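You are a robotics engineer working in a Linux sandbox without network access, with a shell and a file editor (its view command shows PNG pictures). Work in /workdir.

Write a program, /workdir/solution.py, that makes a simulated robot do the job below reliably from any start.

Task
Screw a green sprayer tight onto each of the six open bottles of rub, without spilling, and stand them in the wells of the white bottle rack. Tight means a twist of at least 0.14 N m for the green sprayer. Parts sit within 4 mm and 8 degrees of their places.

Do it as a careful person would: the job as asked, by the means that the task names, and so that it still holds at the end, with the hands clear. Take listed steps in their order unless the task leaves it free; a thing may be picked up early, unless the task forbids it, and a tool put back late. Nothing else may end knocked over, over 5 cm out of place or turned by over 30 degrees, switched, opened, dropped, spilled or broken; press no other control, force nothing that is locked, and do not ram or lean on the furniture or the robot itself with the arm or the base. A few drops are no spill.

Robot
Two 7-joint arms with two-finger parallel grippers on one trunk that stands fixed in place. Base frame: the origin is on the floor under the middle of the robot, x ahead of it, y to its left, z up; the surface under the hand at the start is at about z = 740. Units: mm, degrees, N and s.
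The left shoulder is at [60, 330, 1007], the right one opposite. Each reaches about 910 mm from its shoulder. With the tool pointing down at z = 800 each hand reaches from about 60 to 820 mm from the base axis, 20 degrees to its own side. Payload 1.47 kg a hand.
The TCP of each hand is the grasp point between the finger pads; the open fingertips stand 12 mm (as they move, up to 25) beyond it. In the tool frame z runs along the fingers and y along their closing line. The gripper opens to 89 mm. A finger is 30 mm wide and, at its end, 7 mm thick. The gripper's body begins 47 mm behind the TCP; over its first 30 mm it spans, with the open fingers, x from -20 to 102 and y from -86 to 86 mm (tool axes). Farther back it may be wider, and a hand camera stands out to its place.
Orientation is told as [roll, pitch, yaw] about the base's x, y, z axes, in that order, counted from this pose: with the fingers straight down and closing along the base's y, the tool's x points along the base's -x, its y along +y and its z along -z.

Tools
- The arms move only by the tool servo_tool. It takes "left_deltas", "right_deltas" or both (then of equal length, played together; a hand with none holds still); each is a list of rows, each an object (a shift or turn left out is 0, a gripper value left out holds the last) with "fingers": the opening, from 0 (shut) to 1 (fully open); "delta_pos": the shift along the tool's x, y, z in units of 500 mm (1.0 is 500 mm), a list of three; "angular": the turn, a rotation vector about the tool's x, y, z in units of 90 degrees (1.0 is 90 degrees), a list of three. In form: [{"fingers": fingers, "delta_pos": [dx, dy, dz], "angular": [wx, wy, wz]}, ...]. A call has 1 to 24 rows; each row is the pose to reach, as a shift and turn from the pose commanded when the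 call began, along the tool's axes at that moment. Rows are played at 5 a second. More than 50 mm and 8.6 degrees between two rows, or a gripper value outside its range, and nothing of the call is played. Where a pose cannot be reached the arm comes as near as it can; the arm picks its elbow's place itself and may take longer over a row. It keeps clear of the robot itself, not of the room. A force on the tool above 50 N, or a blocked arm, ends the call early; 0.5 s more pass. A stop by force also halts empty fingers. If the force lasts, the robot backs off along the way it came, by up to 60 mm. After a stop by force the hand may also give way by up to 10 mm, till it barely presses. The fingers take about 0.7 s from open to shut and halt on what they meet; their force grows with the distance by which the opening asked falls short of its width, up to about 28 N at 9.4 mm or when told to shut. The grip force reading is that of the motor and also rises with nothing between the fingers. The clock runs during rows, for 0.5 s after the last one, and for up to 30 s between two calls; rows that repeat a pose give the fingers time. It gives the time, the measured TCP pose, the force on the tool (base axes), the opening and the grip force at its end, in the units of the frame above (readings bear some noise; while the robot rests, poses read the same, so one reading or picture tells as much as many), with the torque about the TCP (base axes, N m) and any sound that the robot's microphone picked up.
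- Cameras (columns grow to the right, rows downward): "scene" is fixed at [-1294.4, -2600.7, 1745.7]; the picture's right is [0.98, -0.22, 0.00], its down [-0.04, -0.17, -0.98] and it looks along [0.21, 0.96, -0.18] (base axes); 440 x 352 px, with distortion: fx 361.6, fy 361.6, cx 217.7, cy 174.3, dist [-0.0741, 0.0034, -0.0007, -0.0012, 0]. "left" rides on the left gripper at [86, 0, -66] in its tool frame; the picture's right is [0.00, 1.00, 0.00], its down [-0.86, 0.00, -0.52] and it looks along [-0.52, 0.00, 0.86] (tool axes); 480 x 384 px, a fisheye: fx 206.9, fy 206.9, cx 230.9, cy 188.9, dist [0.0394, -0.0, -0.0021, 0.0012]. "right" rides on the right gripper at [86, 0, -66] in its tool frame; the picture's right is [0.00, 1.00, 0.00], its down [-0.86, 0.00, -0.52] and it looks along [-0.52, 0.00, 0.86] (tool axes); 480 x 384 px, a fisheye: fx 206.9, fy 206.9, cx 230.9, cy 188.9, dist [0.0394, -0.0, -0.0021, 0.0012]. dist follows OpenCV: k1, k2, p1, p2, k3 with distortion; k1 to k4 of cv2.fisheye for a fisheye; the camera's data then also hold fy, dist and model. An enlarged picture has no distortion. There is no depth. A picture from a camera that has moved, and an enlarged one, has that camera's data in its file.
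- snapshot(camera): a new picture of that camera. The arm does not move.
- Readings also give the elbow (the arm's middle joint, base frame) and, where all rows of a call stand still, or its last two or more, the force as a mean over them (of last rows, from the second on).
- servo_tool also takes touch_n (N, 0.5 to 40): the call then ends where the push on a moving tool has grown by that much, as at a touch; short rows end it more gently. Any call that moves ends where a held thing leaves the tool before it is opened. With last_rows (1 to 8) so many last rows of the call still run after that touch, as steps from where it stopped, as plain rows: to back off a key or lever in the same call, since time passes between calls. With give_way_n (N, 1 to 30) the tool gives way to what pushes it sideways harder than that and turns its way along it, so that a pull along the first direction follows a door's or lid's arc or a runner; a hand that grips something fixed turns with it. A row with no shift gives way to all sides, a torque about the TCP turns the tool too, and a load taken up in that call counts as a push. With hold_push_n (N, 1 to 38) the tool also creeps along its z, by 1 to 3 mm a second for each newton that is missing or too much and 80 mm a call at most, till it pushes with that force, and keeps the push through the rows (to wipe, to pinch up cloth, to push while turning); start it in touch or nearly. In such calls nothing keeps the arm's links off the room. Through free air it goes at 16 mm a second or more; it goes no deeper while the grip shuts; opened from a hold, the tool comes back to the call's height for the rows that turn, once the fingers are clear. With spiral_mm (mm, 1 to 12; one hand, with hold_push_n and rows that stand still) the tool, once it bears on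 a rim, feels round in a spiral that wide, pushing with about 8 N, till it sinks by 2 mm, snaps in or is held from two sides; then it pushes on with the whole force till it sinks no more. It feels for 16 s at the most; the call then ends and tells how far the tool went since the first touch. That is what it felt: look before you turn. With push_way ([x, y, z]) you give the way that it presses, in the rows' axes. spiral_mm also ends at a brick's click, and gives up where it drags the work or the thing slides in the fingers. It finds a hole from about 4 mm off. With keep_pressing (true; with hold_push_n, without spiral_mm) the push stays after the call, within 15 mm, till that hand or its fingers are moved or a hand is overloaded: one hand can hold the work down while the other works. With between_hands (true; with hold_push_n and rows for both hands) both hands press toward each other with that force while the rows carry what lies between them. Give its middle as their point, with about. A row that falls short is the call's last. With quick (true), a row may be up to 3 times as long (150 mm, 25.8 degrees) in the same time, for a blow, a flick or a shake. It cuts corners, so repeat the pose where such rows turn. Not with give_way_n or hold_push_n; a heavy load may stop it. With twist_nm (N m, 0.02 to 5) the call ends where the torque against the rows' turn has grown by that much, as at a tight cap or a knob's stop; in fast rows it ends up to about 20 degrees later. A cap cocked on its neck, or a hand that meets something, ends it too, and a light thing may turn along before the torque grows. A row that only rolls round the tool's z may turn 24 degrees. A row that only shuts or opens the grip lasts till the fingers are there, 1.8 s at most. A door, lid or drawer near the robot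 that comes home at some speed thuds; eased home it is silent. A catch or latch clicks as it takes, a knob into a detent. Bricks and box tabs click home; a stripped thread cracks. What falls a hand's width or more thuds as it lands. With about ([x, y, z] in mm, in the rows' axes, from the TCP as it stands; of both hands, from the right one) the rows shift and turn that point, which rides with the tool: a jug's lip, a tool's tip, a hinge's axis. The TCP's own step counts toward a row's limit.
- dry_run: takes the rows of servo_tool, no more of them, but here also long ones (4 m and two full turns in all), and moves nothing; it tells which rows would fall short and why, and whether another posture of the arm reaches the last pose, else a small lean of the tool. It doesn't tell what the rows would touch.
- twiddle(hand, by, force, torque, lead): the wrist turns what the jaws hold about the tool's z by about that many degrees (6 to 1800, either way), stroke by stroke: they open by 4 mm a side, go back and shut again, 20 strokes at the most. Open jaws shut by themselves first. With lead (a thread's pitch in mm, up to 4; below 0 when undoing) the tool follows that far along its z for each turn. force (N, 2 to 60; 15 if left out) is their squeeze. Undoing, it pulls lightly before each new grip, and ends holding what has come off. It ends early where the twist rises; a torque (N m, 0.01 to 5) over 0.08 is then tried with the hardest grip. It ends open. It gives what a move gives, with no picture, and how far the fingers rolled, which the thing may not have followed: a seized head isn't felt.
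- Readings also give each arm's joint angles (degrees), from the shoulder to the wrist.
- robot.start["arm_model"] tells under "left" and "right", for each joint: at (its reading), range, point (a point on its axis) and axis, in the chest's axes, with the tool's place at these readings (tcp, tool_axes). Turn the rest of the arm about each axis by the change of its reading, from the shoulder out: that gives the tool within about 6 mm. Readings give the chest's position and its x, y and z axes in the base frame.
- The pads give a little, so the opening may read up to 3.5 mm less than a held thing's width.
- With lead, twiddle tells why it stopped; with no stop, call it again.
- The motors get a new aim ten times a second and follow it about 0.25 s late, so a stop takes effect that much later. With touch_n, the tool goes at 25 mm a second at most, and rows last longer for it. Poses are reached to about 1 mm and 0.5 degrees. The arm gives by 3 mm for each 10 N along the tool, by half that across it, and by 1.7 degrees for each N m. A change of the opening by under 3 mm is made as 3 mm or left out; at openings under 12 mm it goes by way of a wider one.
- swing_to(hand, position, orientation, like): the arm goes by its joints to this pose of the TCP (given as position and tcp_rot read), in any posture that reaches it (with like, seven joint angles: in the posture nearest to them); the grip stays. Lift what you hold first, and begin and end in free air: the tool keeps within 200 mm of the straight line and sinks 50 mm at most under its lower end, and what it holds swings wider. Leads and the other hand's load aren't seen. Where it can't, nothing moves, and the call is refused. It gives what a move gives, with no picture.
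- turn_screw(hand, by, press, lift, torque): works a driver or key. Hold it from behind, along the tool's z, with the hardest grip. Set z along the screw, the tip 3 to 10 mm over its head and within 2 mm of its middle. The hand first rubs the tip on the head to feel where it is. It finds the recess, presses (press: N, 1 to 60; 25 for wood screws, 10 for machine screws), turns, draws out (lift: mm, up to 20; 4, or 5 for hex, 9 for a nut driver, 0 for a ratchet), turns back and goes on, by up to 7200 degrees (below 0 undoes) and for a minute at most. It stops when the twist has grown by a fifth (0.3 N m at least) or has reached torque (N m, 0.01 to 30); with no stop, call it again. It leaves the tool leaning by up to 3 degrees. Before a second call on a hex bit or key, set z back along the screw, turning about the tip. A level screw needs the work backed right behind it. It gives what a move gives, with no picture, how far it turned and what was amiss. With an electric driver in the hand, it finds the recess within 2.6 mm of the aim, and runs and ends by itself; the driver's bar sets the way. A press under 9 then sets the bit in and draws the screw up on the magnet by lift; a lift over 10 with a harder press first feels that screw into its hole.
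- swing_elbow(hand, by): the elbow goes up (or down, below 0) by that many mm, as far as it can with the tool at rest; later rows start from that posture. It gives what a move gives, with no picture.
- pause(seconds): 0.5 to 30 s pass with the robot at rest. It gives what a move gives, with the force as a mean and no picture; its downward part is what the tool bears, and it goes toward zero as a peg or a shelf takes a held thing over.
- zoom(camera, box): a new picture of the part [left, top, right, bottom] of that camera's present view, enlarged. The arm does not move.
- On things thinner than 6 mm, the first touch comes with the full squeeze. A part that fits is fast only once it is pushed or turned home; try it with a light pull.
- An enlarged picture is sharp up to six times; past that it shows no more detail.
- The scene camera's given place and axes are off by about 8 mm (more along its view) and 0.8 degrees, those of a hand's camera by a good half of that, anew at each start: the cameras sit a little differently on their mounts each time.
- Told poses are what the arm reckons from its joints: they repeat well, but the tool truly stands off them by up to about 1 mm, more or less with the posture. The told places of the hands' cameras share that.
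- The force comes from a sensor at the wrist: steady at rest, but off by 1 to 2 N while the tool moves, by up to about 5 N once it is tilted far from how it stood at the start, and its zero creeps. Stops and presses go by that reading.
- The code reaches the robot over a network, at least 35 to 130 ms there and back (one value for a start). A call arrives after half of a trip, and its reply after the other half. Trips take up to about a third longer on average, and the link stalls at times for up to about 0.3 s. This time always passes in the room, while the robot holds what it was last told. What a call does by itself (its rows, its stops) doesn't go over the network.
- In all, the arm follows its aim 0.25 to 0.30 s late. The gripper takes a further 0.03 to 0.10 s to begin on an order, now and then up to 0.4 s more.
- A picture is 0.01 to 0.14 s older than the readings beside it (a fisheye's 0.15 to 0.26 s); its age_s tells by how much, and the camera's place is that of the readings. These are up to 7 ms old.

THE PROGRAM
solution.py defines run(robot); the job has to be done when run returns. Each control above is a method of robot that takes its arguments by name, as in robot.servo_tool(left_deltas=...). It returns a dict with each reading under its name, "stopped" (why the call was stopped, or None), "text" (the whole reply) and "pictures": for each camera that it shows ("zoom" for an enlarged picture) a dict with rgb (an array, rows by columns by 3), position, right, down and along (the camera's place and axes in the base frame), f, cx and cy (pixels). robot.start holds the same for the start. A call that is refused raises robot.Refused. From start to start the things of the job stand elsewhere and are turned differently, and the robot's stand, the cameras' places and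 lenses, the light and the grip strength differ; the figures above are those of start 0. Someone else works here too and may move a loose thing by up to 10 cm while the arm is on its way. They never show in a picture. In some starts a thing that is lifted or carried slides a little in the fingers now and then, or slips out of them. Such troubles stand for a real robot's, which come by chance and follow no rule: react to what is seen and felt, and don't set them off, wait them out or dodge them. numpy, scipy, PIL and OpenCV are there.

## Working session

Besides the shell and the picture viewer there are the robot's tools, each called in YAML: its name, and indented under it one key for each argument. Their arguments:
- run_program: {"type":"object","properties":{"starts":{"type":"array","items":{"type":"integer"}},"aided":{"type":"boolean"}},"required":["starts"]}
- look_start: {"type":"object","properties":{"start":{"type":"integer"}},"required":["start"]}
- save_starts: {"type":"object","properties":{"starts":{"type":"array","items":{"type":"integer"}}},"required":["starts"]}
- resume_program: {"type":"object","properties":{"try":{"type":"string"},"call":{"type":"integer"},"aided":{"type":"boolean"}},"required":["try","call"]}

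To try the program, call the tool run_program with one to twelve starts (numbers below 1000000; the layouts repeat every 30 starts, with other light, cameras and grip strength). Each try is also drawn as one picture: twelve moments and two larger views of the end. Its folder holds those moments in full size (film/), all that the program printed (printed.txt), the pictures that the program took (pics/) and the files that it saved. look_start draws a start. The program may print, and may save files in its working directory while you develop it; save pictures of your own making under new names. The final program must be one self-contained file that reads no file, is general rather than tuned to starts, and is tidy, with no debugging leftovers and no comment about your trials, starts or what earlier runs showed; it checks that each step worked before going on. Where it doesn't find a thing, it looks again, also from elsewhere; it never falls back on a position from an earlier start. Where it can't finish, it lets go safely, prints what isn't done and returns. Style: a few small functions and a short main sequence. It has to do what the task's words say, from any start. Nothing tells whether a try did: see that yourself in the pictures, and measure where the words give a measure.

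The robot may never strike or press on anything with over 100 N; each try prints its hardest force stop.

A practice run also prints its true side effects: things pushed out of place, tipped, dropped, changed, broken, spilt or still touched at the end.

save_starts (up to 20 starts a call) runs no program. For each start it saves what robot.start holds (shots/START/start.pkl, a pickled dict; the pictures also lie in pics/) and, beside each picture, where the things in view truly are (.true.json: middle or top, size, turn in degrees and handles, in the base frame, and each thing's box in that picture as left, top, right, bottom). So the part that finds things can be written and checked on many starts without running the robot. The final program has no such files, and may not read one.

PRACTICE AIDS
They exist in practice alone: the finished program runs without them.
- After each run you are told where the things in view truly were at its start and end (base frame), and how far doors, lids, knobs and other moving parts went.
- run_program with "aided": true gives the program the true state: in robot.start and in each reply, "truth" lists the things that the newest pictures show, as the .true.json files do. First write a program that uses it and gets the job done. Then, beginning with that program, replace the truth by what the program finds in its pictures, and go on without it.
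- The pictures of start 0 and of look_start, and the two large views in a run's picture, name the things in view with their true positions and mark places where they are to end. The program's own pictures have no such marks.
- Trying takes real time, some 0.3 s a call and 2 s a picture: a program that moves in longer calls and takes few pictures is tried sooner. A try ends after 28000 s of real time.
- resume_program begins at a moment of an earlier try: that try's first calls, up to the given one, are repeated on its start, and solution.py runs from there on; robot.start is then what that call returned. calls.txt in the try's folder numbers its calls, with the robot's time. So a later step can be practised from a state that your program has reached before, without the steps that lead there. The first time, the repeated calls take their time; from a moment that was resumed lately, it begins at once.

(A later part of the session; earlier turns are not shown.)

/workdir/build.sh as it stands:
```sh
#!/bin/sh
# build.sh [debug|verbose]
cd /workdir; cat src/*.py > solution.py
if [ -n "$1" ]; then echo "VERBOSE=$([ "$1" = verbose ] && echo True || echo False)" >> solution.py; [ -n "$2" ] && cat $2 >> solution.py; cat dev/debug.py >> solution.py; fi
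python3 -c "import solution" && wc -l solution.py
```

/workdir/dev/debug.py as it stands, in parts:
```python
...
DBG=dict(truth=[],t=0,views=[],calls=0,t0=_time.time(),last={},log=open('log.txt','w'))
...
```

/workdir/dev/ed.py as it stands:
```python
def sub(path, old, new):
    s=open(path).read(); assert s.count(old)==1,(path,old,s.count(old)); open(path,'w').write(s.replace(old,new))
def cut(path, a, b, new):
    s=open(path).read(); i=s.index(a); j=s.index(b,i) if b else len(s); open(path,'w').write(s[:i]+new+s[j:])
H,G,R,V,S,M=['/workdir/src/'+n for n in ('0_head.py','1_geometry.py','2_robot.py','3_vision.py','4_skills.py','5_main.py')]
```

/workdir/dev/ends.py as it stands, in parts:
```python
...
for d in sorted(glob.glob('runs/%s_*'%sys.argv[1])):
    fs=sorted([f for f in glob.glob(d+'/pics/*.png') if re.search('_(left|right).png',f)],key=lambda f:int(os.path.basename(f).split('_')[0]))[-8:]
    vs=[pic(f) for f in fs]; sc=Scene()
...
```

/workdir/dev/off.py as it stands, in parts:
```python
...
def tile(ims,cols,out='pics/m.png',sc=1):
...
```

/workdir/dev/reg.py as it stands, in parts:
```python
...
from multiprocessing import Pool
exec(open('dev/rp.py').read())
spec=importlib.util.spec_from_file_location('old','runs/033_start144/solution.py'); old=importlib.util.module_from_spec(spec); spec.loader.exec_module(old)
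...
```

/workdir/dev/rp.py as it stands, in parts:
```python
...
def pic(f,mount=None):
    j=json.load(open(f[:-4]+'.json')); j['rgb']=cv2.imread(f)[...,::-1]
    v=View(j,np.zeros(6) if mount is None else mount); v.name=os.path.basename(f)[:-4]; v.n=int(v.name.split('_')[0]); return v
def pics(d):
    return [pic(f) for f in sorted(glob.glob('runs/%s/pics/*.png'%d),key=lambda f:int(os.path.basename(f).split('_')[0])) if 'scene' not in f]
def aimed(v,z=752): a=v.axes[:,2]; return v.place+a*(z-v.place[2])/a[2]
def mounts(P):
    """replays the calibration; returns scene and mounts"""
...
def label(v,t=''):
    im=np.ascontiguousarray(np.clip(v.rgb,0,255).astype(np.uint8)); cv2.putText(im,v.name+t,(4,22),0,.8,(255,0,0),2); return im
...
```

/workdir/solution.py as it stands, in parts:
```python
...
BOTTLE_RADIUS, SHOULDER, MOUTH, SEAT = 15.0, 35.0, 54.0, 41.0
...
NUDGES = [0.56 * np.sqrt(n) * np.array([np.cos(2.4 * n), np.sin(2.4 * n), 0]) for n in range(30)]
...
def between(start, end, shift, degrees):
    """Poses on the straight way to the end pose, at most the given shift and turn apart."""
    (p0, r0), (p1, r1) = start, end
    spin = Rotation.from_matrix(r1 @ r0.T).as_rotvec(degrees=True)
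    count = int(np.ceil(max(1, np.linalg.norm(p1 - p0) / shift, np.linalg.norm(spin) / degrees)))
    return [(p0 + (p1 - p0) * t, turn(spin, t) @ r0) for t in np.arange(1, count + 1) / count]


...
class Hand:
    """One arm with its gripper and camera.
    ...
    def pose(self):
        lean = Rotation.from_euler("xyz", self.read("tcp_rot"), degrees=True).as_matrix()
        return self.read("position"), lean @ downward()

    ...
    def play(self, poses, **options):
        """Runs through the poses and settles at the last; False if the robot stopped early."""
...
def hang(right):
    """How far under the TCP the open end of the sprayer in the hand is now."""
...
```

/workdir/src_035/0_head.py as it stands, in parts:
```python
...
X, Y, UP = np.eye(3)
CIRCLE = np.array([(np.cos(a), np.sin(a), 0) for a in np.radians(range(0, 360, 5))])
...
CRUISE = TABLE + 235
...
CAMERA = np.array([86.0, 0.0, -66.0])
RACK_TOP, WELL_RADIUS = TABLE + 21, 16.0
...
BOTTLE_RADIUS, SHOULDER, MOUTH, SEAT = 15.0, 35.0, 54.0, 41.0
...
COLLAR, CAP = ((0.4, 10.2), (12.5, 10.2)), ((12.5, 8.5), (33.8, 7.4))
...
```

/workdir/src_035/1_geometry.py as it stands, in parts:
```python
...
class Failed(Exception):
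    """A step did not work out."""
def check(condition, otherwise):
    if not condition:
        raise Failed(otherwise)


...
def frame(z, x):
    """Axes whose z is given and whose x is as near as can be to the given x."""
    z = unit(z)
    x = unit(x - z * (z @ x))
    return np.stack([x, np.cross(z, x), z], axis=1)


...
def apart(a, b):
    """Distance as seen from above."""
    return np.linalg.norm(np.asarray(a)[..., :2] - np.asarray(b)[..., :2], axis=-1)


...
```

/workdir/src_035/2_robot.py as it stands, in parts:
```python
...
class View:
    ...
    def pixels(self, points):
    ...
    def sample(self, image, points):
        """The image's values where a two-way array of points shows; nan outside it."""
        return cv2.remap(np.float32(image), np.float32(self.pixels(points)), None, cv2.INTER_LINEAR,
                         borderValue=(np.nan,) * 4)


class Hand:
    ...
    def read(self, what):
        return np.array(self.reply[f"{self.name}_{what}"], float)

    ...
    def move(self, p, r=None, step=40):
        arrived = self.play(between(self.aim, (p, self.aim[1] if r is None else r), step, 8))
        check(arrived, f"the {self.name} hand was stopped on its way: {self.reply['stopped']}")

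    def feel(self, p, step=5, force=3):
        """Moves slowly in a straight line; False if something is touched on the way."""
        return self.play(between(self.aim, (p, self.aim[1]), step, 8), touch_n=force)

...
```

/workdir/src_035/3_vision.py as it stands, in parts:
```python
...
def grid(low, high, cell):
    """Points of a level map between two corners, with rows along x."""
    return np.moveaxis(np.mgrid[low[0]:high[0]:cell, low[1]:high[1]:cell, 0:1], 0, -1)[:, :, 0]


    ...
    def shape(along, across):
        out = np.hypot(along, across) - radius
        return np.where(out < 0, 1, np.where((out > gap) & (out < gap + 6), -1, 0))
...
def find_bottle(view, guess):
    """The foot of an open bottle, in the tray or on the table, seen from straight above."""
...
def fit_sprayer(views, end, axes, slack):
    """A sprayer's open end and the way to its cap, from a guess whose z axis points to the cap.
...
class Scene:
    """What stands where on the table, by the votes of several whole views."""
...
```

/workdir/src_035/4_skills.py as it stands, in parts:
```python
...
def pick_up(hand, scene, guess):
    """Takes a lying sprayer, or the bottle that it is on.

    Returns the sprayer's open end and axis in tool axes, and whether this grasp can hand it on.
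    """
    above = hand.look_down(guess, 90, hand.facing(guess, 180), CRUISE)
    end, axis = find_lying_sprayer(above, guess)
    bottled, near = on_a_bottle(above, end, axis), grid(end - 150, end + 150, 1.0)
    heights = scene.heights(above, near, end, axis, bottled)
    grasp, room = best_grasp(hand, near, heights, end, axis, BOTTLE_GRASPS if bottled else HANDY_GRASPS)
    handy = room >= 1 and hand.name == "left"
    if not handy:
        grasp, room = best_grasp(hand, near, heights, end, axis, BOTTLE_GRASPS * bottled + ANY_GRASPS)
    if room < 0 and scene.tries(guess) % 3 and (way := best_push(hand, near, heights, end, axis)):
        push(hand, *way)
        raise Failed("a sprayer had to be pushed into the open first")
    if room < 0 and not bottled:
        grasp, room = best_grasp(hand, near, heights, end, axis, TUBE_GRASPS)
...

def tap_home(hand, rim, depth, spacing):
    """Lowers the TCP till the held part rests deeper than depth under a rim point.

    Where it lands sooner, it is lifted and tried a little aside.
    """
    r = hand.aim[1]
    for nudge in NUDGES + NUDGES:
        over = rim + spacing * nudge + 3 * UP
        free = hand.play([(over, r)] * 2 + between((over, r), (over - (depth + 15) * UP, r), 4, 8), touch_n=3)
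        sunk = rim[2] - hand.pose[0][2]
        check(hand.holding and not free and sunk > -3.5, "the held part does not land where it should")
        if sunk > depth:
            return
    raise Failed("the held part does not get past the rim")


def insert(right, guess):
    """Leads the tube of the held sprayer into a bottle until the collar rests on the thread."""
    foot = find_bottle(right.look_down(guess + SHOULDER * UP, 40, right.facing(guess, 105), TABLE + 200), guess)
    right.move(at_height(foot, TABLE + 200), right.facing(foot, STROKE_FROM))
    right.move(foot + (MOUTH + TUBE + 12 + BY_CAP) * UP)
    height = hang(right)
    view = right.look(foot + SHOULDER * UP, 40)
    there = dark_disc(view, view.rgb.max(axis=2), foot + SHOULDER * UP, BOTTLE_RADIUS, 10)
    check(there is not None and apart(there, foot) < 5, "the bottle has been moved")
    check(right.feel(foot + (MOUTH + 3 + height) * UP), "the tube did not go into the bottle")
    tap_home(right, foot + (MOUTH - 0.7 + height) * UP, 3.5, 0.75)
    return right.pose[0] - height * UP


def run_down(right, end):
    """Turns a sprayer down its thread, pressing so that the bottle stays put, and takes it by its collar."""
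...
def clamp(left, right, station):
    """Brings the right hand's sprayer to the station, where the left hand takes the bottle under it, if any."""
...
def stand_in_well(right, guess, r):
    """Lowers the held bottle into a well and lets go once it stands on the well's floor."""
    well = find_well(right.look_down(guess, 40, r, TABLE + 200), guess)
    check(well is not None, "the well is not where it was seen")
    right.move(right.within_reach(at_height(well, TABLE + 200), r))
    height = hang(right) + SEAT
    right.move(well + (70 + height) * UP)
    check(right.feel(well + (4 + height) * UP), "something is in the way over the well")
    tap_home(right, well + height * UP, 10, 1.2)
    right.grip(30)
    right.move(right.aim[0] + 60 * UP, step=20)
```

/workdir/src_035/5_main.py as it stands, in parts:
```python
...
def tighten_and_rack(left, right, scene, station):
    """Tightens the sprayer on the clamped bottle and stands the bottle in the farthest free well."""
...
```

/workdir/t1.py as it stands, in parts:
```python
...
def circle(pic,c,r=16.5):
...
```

View /workdir/pics/m.png

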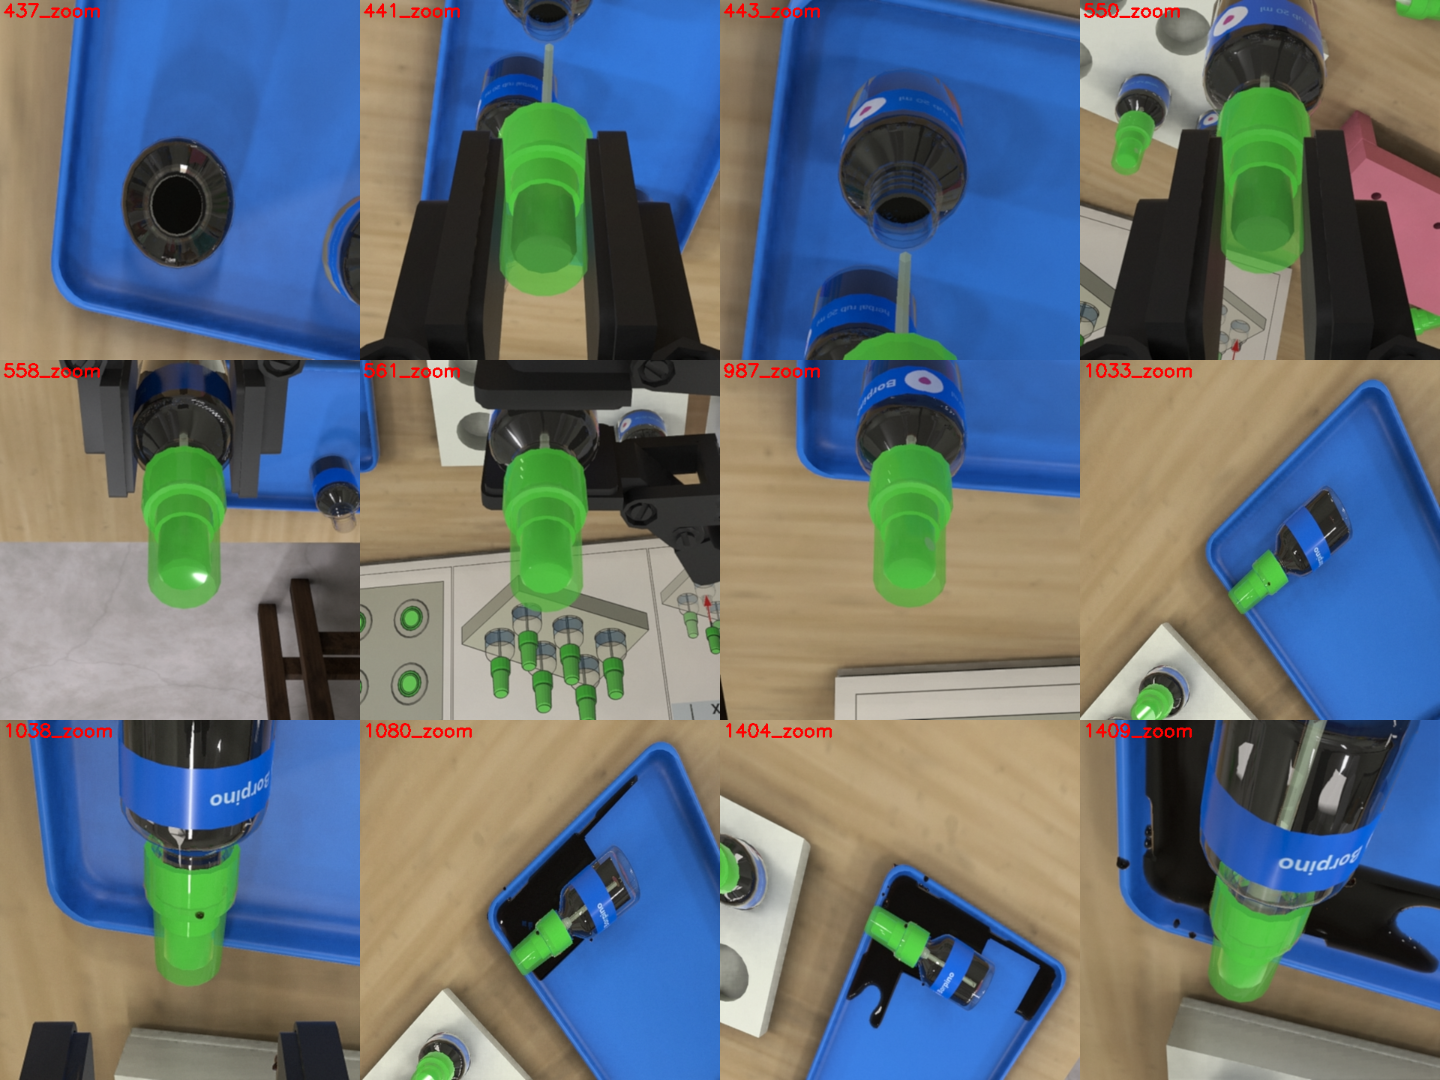

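```bash
cd /workdir; cat > dev/table.py <<'E'
exec(open('dev/rp.py').read())
ims=[]
for d in sorted(sum([glob.glob('runs/%s*'%a) for a in sys.argv[1:]],[])):
    fs=sorted([f for f in glob.glob(d+'/pics/*.png') if re.search('_(left|right).png',f)],key=lambda f:int(os.path.basename(f).split('_')[0]))[-8:]
    vs=[pic(f) for f in fs]; G=grid((260,-360),(720,300),2.0)[::-1,::-1]+744*UP
    best=np.full(G.shape[:2],1e9); im=np.zeros(G.shape,np.float32)
    for v in vs:
        s=v.sample(v.rgb,G); px=v.pixels(G); dist=apart(G,v.place)+1e4*((px[...,1]-v.middle[1]>25)|np.isnan(s[...,0]))
        m=dist<best; im[m]=s[m]; best[m]=dist[m]
    im=np.ascontiguousarray(np.nan_to_num(im).astype(np.uint8)); cv2.putText(im,d[-3:],(4,18),0,.6,(255,0,0),2); ims.append(im)
tile(ims,4)
E
python3 dev/table.py 035 033
```

```text
(no output)
```

View /workdir/pics/m.png

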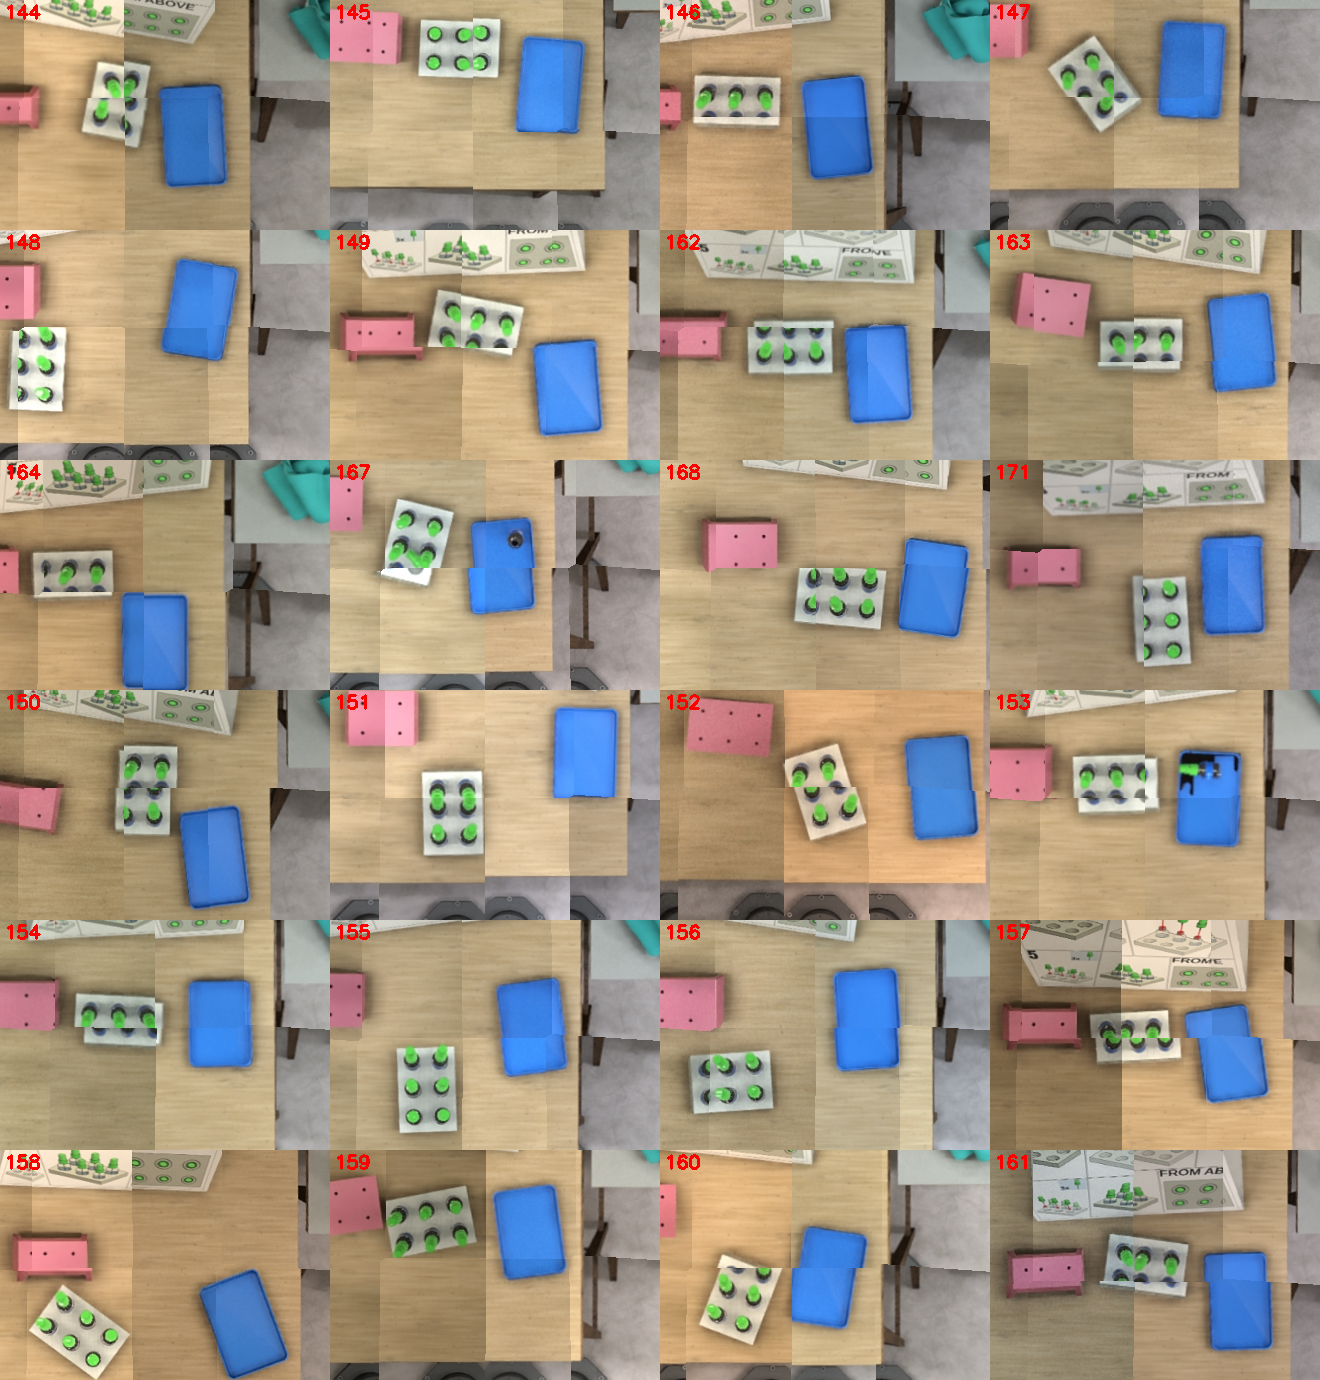

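```bash
cd /workdir && python3 - <<'E'
exec(open('dev/rp.py').read())
P=pics('035_start153'); sc,M=mounts(P)
for n in (441,550):
    v=[v for v in P if v.n==n][0]; v.mount=M['right']
    r=np.stack([-0.86*v.told_axes[:,1]-0.52*v.told_axes[:,2],v.told_axes[:,0],-0.52*v.told_axes[:,1]+0.86*v.told_axes[:,2]],1); r=frame(r[:,2],r[:,0])
    p=v.told_place-r@CAMERA
    end,ax=fit_sprayer([v],p-42*UP,np.eye(3),(0.3,0.3,6,1,1)); print(n,p.round(1),end.round(1),ax.round(3),'hang',round(p[2]-end[2],1))
v=[v for v in P if v.n==437][0]; v.mount=M['right']; print(find_bottle(v,np.array([441,-165,744.])))
open('dev/preset_mounts.txt','w').write(repr({k:v.tolist() for k,v in M.items()}))
E
grep -n "" runs/035_start153/calls.txt | sed -n 418,492p | cut -d: -f2 | awk '{printf "%s %s %s; ",$1,$2,substr($4,1,3)}'
```

```text
441 [ 438.1 -166.5  888.5] [ 438.3 -166.6  848.8] [-0.01  0.01  1.  ] hang 39.8
550 [ 398.6   34.1 1001.1] [398.6  34.2 956.9] [ 0. -0.  1.] hang 44.2
[ 439.73 -166.45  744.  ]
418 637.7 ser; 419 639.4 ser; 420 641.1 ser; 421 642.8 ser; 422 644.5 ser; 423 646.2 ser; 424 647.9 ser; 425 649.6 ser; 426 651.3 ser; 427 653.0 ser; 428 654.7 ser; 429 656.4 ser; 430 658.0 ser; 431 659.7 ser; 432 661.3 ser; 433 663.0 ser; 434 664.6 ser; 435 666.2 ser; 436 667.9 ser; 437 669.5 ser; 438 671.2 ser; 439 672.8 ser; 440 674.5 ser; 441 676.2 ser; 442 677.9 ser; 443 679.6 ser; 444 681.3 ser; 445 683.0 ser; 446 684.6 ser; 447 686.3 ser; 448 688.0 ser; 449 689.6 ser; 450 691.4 ser; 451 693.0 ser; 452 694.8 ser; 453 696.4 ser; 454 698.2 ser; 455 699.9 ser; 456 701.5 ser; 457 703.2 ser; 458 704.9 ser; 459 706.6 ser; 460 707.6 ser; 461 709.0 ser; 462 710.5 ser; 463 711.9 ser; 464 713.6 swi; 465 714.6 ser; 466 716.5 swi; 467 718.4 swi; 468 720.5 swi; 469 721.6 pau; 470 721.7 sna; 471 723.7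 swi; 472 724.9 pau; 473 725.0 sna; 474 729.9 swi; 475 731.0 pau; 476 731.1 sna; 477 733.1 swi; 478 734.3 pau; 479 734.4 sna; 480 738.9 swi; 481 740.2 ser; 482 741.4 swi; 483 742.6 pau; 484 742.7 sna; 485 749.3 swi; 486 750.5 pau; 487 750.5 sna; 488 754.6 swi; 489 755.8 pau; 490 755.8 sna; 491 758.0 swi; 492 759.1 pau; 
```

```bash
cd /workdir && cat > dev/hangs.py <<'E'
exec(open('dev/rp.py').read())
def tool(v):
    r=np.stack([-0.86*v.told_axes[:,1]-0.52*v.told_axes[:,2],v.told_axes[:,0],-0.52*v.told_axes[:,1]+0.86*v.told_axes[:,2]],1); r=frame(r[:,2],r[:,0])
    return v.told_place-r@CAMERA,r
def hang_views(d):
    P=pics(d); sc,M=mounts(P); out=[]
    for a,b in zip(P,P[1:]):
        if a.bend is None and b.bend is None and np.linalg.norm(a.told_place-b.told_place)<.5 and abs(tool(a)[0][2]-889)<3: a.mount=M['right']; out.append(a)
    return out
if __name__=='__main__':
    ims=[]
    for v in hang_views('035_start153'):
        p,r=tool(v); end,ax=fit_sprayer([v],p-42*UP,np.eye(3),(0.3,0.3,6,1,1)); im=label(v,' %.1f'%(p[2]-end[2]))
        for up,rad in COLLAR+CAP:
            for q in v.pixels(end+up*ax+rad*CIRCLE[::2]): cv2.circle(im,tuple(int(k) for k in q),1,(255,0,0),-1)
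        ims.append(im)
    cv2.imwrite('pics/m.png',np.hstack(ims[1:4])[...,::-1])
E
python3 dev/hangs.py
```

```text
(no output)
```

View /workdir/pics/m.png

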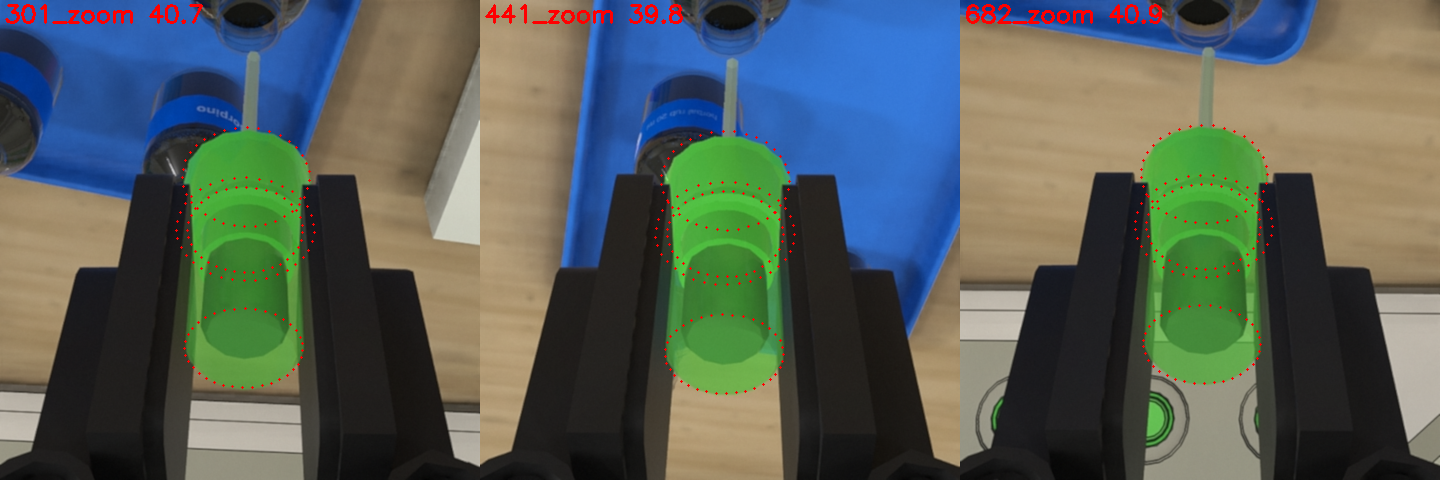

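```bash
cd /workdir && sed -n 388,404p runs/035_start153/calls.txt | tr '\n' ';'; cat > dev/probe.py <<E
_M=$(cat dev/preset_mounts.txt)
def run(robot):
    right=Hand(robot,'right'); right.mount[:]=_M['right']
    def tr():
        return [(t['name'][:6],t['centre'],t.get('tilt')) for t in DBG['truth'] if apart(t['centre'],(440,-166))<20]
    print('pose',right.pose[0],'hang',round(hang(right),1),tr())
    foot=np.array([439.73,-166.45,744.]); r=right.aim[1]; rim=foot+(MOUTH-.7+39.8)*UP
    for nudge in NUDGES[:4]:
        over=rim+.75*nudge+3*UP
        free=right.play([(over,r)]*2+between((over,r),(over-18.5*UP,r),4,8),touch_n=3)
        sunk=rim[2]-right.pose[0][2]
        print(free,'sunk',round(sunk,1),'pose',right.pose[0],'hang',round(hang(right),1),tr())
E
./build.sh debug dev/probe.py
```

```text
388 592.3 s servo_tool;389 594.1 s swing_to;390 595.1 s servo_tool;391 596.3 s pause;392 596.3 s zoom;393 599.6 s servo_tool;394 600.8 s servo_tool;395 601.9 s pause;396 602.0 s zoom;397 603.2 s pause;398 603.3 s zoom;399 606.1 s servo_tool;400 607.8 s servo_tool;401 609.4 s servo_tool;402 611.1 s servo_tool;403 612.7 s servo_tool;404 614.3 s servo_tool;1123 solution.py
```

resume_program:
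  try: "035_start153"
  call: 403
  aided: true

```text
start 153: the program ran to its end; ended at 627 s after 16 calls; force stops 0; side effects: cap sprayer is still touched; picture: runs/036_start153/film.png
truly, at the start (base frame, mm): white bottle rack middle [530.0, 43.0, 750.0], turned -89.0 degrees; open bottle of rub middle [441.0, -167.0, 771.0], turned -46.0 degrees; open bottle of rub middle [501.0, -170.0, 771.0], turned 1.0 degrees; open bottle of rub middle [561.0, -173.0, 771.0], turned 48.0 degrees; open bottle of rub middle [444.0, -109.0, 771.0], turned 95.0 degrees; open bottle of rub middle [504.0, -112.0, 771.0], turned 142.0 degrees; open bottle of rub middle [564.0, -115.0, 771.0], turned -171.0 degrees; green sprayer middle [472.0, 274.0, 752.0], turned 102.0 degrees; green sprayer middle [423.0, 139.0, 752.0], turned 163.0 degrees; green sprayer middle [434.0, 2.0, 752.0], turned 51.0 degrees; green sprayer middle [663.0, 329.0, 752.0], turned 74.0 degrees; green sprayer middle [564.0, 362.0, 752.0], turned -139.0 degrees; green sprayer middle [646.0, 48.0, 752.0], turned 31.0 degrees; pink sprayer holder middle [555.0, 245.0, 764.0], turned -90.0 degrees; small blue tray middle [502.0, -141.0, 747.0], turned -93.0 degrees; capping leaflet middle [784.0, 24.0, 873.0], turned -82.0 degrees
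truly, at the end (base frame, mm): white bottle rack middle [530.0, 43.0, 750.0], turned -89.0 degrees; open bottle of rub middle [441.0, -166.0, 771.0], turned -46.0 degrees; open bottle of rub middle [501.0, -170.0, 771.0], turned 1.0 degrees; open bottle of rub middle [561.0, -173.0, 771.0], turned 48.0 degrees; open bottle of rub middle [554.0, 96.0, 773.0], turned -37.0 degrees; open bottle of rub middle [556.0, 44.0, 773.0], turned 14.0 degrees; open bottle of rub middle [564.0, -115.0, 771.0], turned -171.0 degrees; green sprayer middle [554.0, 96.0, 787.0], turned -47.0 degrees; green sprayer middle [423.0, 139.0, 752.0], turned 163.0 degrees; green sprayer middle [556.0, 44.0, 787.0], turned -111.0 degrees; green sprayer middle [663.0, 329.0, 752.0], turned 74.0 degrees; green sprayer middle [564.0, 362.0, 752.0], turned -139.0 degrees; green sprayer middle [441.0, -166.0, 789.0], turned 64.0 degrees; small blue tray middle [502.0, -141.0, 747.0], turned -93.0 degrees; pink sprayer holder middle [555.0, 245.0, 764.0], turned -90.0 degrees; drip pan middle [589.0, 535.0, 750.0], turned -90.0 degrees
pose [ 440.6 -165.   836.6] hang 45.7 [('open b', [442.0, -165.0, 771.0], 1), ('green ', [442.0, -165.0, 789.0], 1)]
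False sunk 0.5 pose [ 439.6 -167.6  836.6] hang 45.9 [('open b', [441.0, -168.0, 771.0], 1), ('green ', [441.0, -168.0, 789.0], 1)]
False sunk 0.7 pose [ 439.4 -165.1  836.4] hang 45.4 [('open b', [441.0, -165.0, 771.0], 1), ('green ', [441.0, -165.0, 789.0], 1)]
False sunk 0.5 pose [ 439.7 -167.4  836.6] hang 46.0 [('open b', [441.0, -167.0, 771.0], 1), ('green ', [441.0, -167.0, 789.0], 1)]
False sunk 0.4 pose [ 439.8 -166.   836.7] hang 46.1 [('open b', [441.0, -166.0, 771.0], 1), ('green ', [441.0, -166.0, 789.0], 1)]
real 1491 s
```

```bash
cd /workdir && python3 - <<'E'
exec(open('dev/ed.py').read())
cut(S,"def tap_home(","def insert(",'''def tap_home(right, rim, height, depth, spacing):
    """Lowers a sprayer that hangs so far under the TCP till its open end rests deeper than depth under a point.

    Where it lands sooner, it is tried a little aside, and now and then its hang is measured anew.
    """
    r = right.aim[1]
    for count, nudge in enumerate(NUDGES + NUDGES):
        over = rim + spacing * nudge + (3 + height) * UP
        free = right.play([(over, r)] * 2 + between((over, r), (over - (depth + 15) * UP, r), 4, 8), touch_n=3)
        height = hang(right) if count % 10 == 3 else height
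        end = right.pose[0] - height * UP
        check(right.holding and not free and end[2] < rim[2] + 3.5, "the held part does not land where it should")
        if end[2] < rim[2] - depth:
            return end
    raise Failed("the held part does not get past the rim")


''')
sub(S,"""    tap_home(right, foot + (MOUTH - 0.7 + height) * UP, 3.5, 0.75)
    return right.pose[0] - height * UP
""","""    return tap_home(right, foot + (MOUTH - 0.7) * UP, height, 3.5, 0.75)
""")
sub(S,"""    height = hang(right) + SEAT
    right.move(well + (70 + height) * UP)
    check(right.feel(well + (4 + height) * UP), "something is in the way over the well")
    tap_home(right, well + height * UP, 10, 1.2)
""","""    rim, height = well + SEAT * UP, hang(right)
    right.move(rim + (70 + height) * UP)
    check(right.feel(rim + (4 + height) * UP), "something is in the way over the well")
    tap_home(right, rim, height, 10, 1.2)
""")
sub(S,"""    heights = scene.heights(above, near, end, axis, bottled)
""","""    if bottled:
        print("A bottle has fallen over and may have leaked.")
    heights = scene.heights(above, near, end, axis, bottled)
""")
E
cat > dev/probe.py <<E
_M=$(cat dev/preset_mounts.txt)
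_fw=find_well
def find_well(view,guess):
    return _fw(view,guess)+(2.2,-1.8,0)
def run(robot):
    left,right,scene=Hand(robot,'left'),Hand(robot,'right'),Scene()
    for h in (left,right): h.mount[:]=_M[h.name]; h.calibrated=True
    foot=np.array([439.73,-166.45,744.])
    end=tap_home(right,foot+(MOUTH-.7)*UP,39.8,3.5,.75); print('end',end)
    run_down(right,end)
    station=np.array([400,34,CRUISE])
    print('clamped',clamp(left,right,station))
    scene.wells=np.array([[503.,42,RACK_TOP]])
    tighten_and_rack(left,right,scene,station)
E
./build.sh debug dev/probe.py
```

```text
1127 solution.py
```

resume_program:
  try: "035_start153"
  call: 403
  aided: true

```text
start 153: the program ran to its end; ended at 720 s after 73 calls; force stops 0; side effects: cap bottle is still touched; picture: runs/037_start153/film.png
truly, at the start (base frame, mm): white bottle rack middle [530.0, 43.0, 750.0], turned -89.0 degrees; open bottle of rub middle [441.0, -167.0, 771.0], turned -46.0 degrees; open bottle of rub middle [501.0, -170.0, 771.0], turned 1.0 degrees; open bottle of rub middle [561.0, -173.0, 771.0], turned 48.0 degrees; open bottle of rub middle [444.0, -109.0, 771.0], turned 95.0 degrees; open bottle of rub middle [504.0, -112.0, 771.0], turned 142.0 degrees; open bottle of rub middle [564.0, -115.0, 771.0], turned -171.0 degrees; green sprayer middle [472.0, 274.0, 752.0], turned 102.0 degrees; green sprayer middle [423.0, 139.0, 752.0], turned 163.0 degrees; green sprayer middle [434.0, 2.0, 752.0], turned 51.0 degrees; green sprayer middle [663.0, 329.0, 752.0], turned 74.0 degrees; green sprayer middle [564.0, 362.0, 752.0], turned -139.0 degrees; green sprayer middle [646.0, 48.0, 752.0], turned 31.0 degrees; pink sprayer holder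 middle [555.0, 245.0, 764.0], turned -90.0 degrees; small blue tray middle [502.0, -141.0, 747.0], turned -93.0 degrees; capping leaflet middle [784.0, 24.0, 873.0], turned -82.0 degrees
truly, at the end (base frame, mm): white bottle rack middle [530.0, 43.0, 750.0], turned -89.0 degrees; open bottle of rub middle [399.0, 35.0, 960.0], turned -167.0 degrees; open bottle of rub middle [501.0, -170.0, 771.0], turned 1.0 degrees; open bottle of rub middle [561.0, -173.0, 771.0], turned 48.0 degrees; open bottle of rub middle [554.0, 96.0, 773.0], turned -37.0 degrees; open bottle of rub middle [556.0, 44.0, 773.0], turned 14.0 degrees; open bottle of rub middle [564.0, -115.0, 771.0], turned -171.0 degrees; green sprayer middle [554.0, 96.0, 787.0], turned -47.0 degrees; green sprayer middle [423.0, 139.0, 752.0], turned 163.0 degrees; green sprayer middle [556.0, 44.0, 787.0], turned -111.0 degrees; green sprayer middle [399.0, 35.0, 974.0], turned -146.0 degrees; small blue tray middle [502.0, -141.0, 747.0], turned -93.0 degrees; pink sprayer holder middle [555.0, 245.0, 764.0], turned -90.0 degrees; capping leaflet middle [784.0, 24.0, 873.0], turned -82.0 degrees
end [ 440.5 -166.1  791. ]
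clamped True
Traceback (most recent call last):
  File "solution.py", line 1073, in run
    tighten_and_rack(left,right,scene,station)
    ~~~~~~~~~~~~~~~~^^^^^^^^^^^^^^^^^^^^^^^^^^
  File "solution.py", line 996, in tighten_and_rack
    well = scene.choose(sorted(scene.free_wells, key=lambda w: -apart(w, right.shoulder)), "free well")
  File "solution.py", line 599, in choose
    for things in (self.bottles, self.lying, self.upright):
                   ^^^^^^^^^^^^
AttributeError: 'Scene' object has no attribute 'bottles'
real 237 s
```

```bash
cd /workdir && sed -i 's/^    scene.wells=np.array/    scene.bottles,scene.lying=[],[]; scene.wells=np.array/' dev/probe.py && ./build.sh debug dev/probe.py
```

```text
1127 solution.py
```

resume_program:
  try: "035_start153"
  call: 403
  aided: true

```text
start 153: the program ran to its end; ended at 766 s after 103 calls; force stops 0; side effects: none; picture: runs/038_start153/film.png
truly, at the start (base frame, mm): white bottle rack middle [530.0, 43.0, 750.0], turned -89.0 degrees; open bottle of rub middle [441.0, -167.0, 771.0], turned -46.0 degrees; open bottle of rub middle [501.0, -170.0, 771.0], turned 1.0 degrees; open bottle of rub middle [561.0, -173.0, 771.0], turned 48.0 degrees; open bottle of rub middle [444.0, -109.0, 771.0], turned 95.0 degrees; open bottle of rub middle [504.0, -112.0, 771.0], turned 142.0 degrees; open bottle of rub middle [564.0, -115.0, 771.0], turned -171.0 degrees; green sprayer middle [472.0, 274.0, 752.0], turned 102.0 degrees; green sprayer middle [423.0, 139.0, 752.0], turned 163.0 degrees; green sprayer middle [434.0, 2.0, 752.0], turned 51.0 degrees; green sprayer middle [663.0, 329.0, 752.0], turned 74.0 degrees; green sprayer middle [564.0, 362.0, 752.0],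 turned -139.0 degrees; green sprayer middle [646.0, 48.0, 752.0], turned 31.0 degrees; pink sprayer holder middle [555.0, 245.0, 764.0], turned -90.0 degrees; small blue tray middle [502.0, -141.0, 747.0], turned -93.0 degrees; capping leaflet middle [784.0, 24.0, 873.0], turned -82.0 degrees
truly, at the end (base frame, mm): white bottle rack middle [531.0, 42.0, 750.0], turned -88.0 degrees; open bottle of rub middle [506.0, 40.0, 773.0], turned -166.0 degrees; open bottle of rub middle [501.0, -170.0, 771.0], turned 1.0 degrees; open bottle of rub middle [561.0, -173.0, 771.0], turned 48.0 degrees; open bottle of rub middle [555.0, 95.0, 773.0], turned -36.0 degrees; open bottle of rub middle [557.0, 43.0, 773.0], turned 15.0 degrees; open bottle of rub middle [564.0, -115.0, 771.0], turned -171.0 degrees; green sprayer middle [555.0, 95.0, 787.0], turned -46.0 degrees; green sprayer middle [423.0, 139.0, 752.0], turned 163.0 degrees; green sprayer middle [557.0, 43.0, 787.0], turned -111.0 degrees; green sprayer middle [506.0, 40.0, 787.0], turned -145.0 degrees; pink sprayer holder middle [555.0, 245.0, 764.0], turned -90.0 degrees; small blue tray middle [502.0, -141.0, 747.0], turned -93.0 degrees
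end [ 440.5 -166.1  791. ]
clamped True
real 367 s
```

```bash
cd /workdir && tail -22 runs/038_start153/log.txt | cut -c1-150
```

```text
  c39-43 t675 r124 take_upright -> None
  c10-43 t675 r124 run_down -> None
  c51-51 t685 r149 fit_sprayer -> ([399.9  34.5 976.2],[0.004, 0.006, 1.0]) | true [401.0, 34.0, 975.0] tilt 0
  c49-51 t685 r149 hang -> 25.41
  c43-55 t692 r164 clamp -> True
  c62-62 t703 r193 fit_sprayer -> ([398.3  34.2 973.8],[0.004, 0.001, 1.0]) | true [399.0, 33.0, 973.0] tilt 0
  c62-66 t710 r208 take_upright -> None
      c67 right servo_tool TWIST  [399.2, 33.7, 1000.5] F [1.1, 0.6, -0.9] M [-0.07, 0.15, -0.03] op 20.5 g 28.1 rot [0.2, 0.1, 13.1]
      c71 right servo_tool TWIST  [398.4, 33.9, 1001.2] F [1.1, 0.4, -0.4] M [-0.1, 0.0, -0.1] op 20.5 g 27.9 rot [0.0, 0.1, 30.8]
  c62-73 t721 r233 tighten -> None
  c74-78 t729 r253 take_upright -> None
  c87-87 t742 r284 dark_disc -> [503.  43. 761.]
  c90-90 t745 r291 fit_sprayer -> ([504.8  40.8 912.8],[-0.004, -0.005, 1.0]) | true [506.0, 40.0, 912.0] tilt 0
  c88-90 t745 r291 hang -> 27.08
      c93 right servo_tool TOUCH  [505.2, 41.2, 827.7] F [1.0, 1.1, -0.4] M [-0.04, 0.13, 0.0] op 20.2 g 27.7 rot [0.0, 0.0, -64.8]
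      c94 right servo_tool TOUCH  [505.2, 41.4, 827.6] F [0.5, 0.6, -0.5] M [-0.1, 0.11, -0.01] op 20.2 g 28.1 rot [-0.1, -0.1, -64.9]
      c95 right servo_tool TOUCH  [505.1, 39.9, 827.0] F [0.8, 0.6, -0.6] M [-0.09, 0.1, 0.0] op 20.2 g 28.0 rot [0.1, 0.5, -65.3]
      c96 right servo_tool TOUCH  [505.7, 41.3, 815.2] F [0.3, 0.5, -0.5] M [-0.08, 0.13, 0.0] op 20.2 g 28.2 rot [-0.3, -0.5, -64.8]
  c98-98 t758 r346 fit_sprayer -> ([505.   41.1 788.2],[-0.004, 0.002, 1.0]) | true [506.0, 41.0, 787.0] tilt 1
  c96-98 t758 r346 hang -> 27.04
  c92-98 t758 r346 tap_home -> [505.6  41.4 788.3]
  c83-100 t761 r356 stand_in_well(right,[503.  42. 761.],M) -> None
```

```bash
cd /workdir && ./build.sh && grep -c "DBG\|open(" solution.py; diff runs/035_start150/solution.py solution.py | head -70; awk 'length>116' solution.py; rm -rf src_039; cp -r src src_039; md5sum solution.py
```

```text
1058 solution.py
0
754a755,756
>     if bottled:
>         print("A bottle has fallen over and may have leaked.")
859,860c861,862
< def tap_home(hand, rim, depth, spacing):
<     """Lowers the TCP till the held part rests deeper than depth under a rim point.
---
> def tap_home(right, rim, height, depth, spacing):
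>     """Lowers a sprayer that hangs so far under the TCP till its open end rests deeper than depth under a point.
862c864
<     Where it lands sooner, it is lifted and tried a little aside.
---
>     Where it lands sooner, it is tried a little aside, and now and then its hang is measured anew.
864,871c866,874
<     r = hand.aim[1]
<     for nudge in NUDGES + NUDGES:
<         over = rim + spacing * nudge + 3 * UP
<         free = hand.play([(over, r)] * 2 + between((over, r), (over - (depth + 15) * UP, r), 4, 8), touch_n=3)
<         sunk = rim[2] - hand.pose[0][2]
<         check(hand.holding and not free and sunk > -3.5, "the held part does not land where it should")
<         if sunk > depth:
<             return
---
>     r = right.aim[1]
>     for count, nudge in enumerate(NUDGES + NUDGES):
>         over = rim + spacing * nudge + (3 + height) * UP
>         free = right.play([(over, r)] * 2 + between((over, r), (over - (depth + 15) * UP, r), 4, 8), touch_n=3)
>         height = hang(right) if count % 10 == 3 else height
>         end = right.pose[0] - height * UP
>         check(right.holding and not free and end[2] < rim[2] + 3.5, "the held part does not land where it should")
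>         if end[2] < rim[2] - depth:
>             return end
885,886c888
<     tap_home(right, foot + (MOUTH - 0.7 + height) * UP, 3.5, 0.75)
<     return right.pose[0] - height * UP
---
>     return tap_home(right, foot + (MOUTH - 0.7) * UP, height, 3.5, 0.75)
954,957c956,959
<     height = hang(right) + SEAT
<     right.move(well + (70 + height) * UP)
<     check(right.feel(well + (4 + height) * UP), "something is in the way over the well")
<     tap_home(right, well + height * UP, 10, 1.2)
---
>     rim, height = well + SEAT * UP, hang(right)
>     right.move(rim + (70 + height) * UP)
>     check(right.feel(rim + (4 + height) * UP), "something is in the way over the well")
>     tap_home(right, rim, height, 10, 1.2)
83b79b41edb53228ed1a6acc91374d9e  solution.py
```

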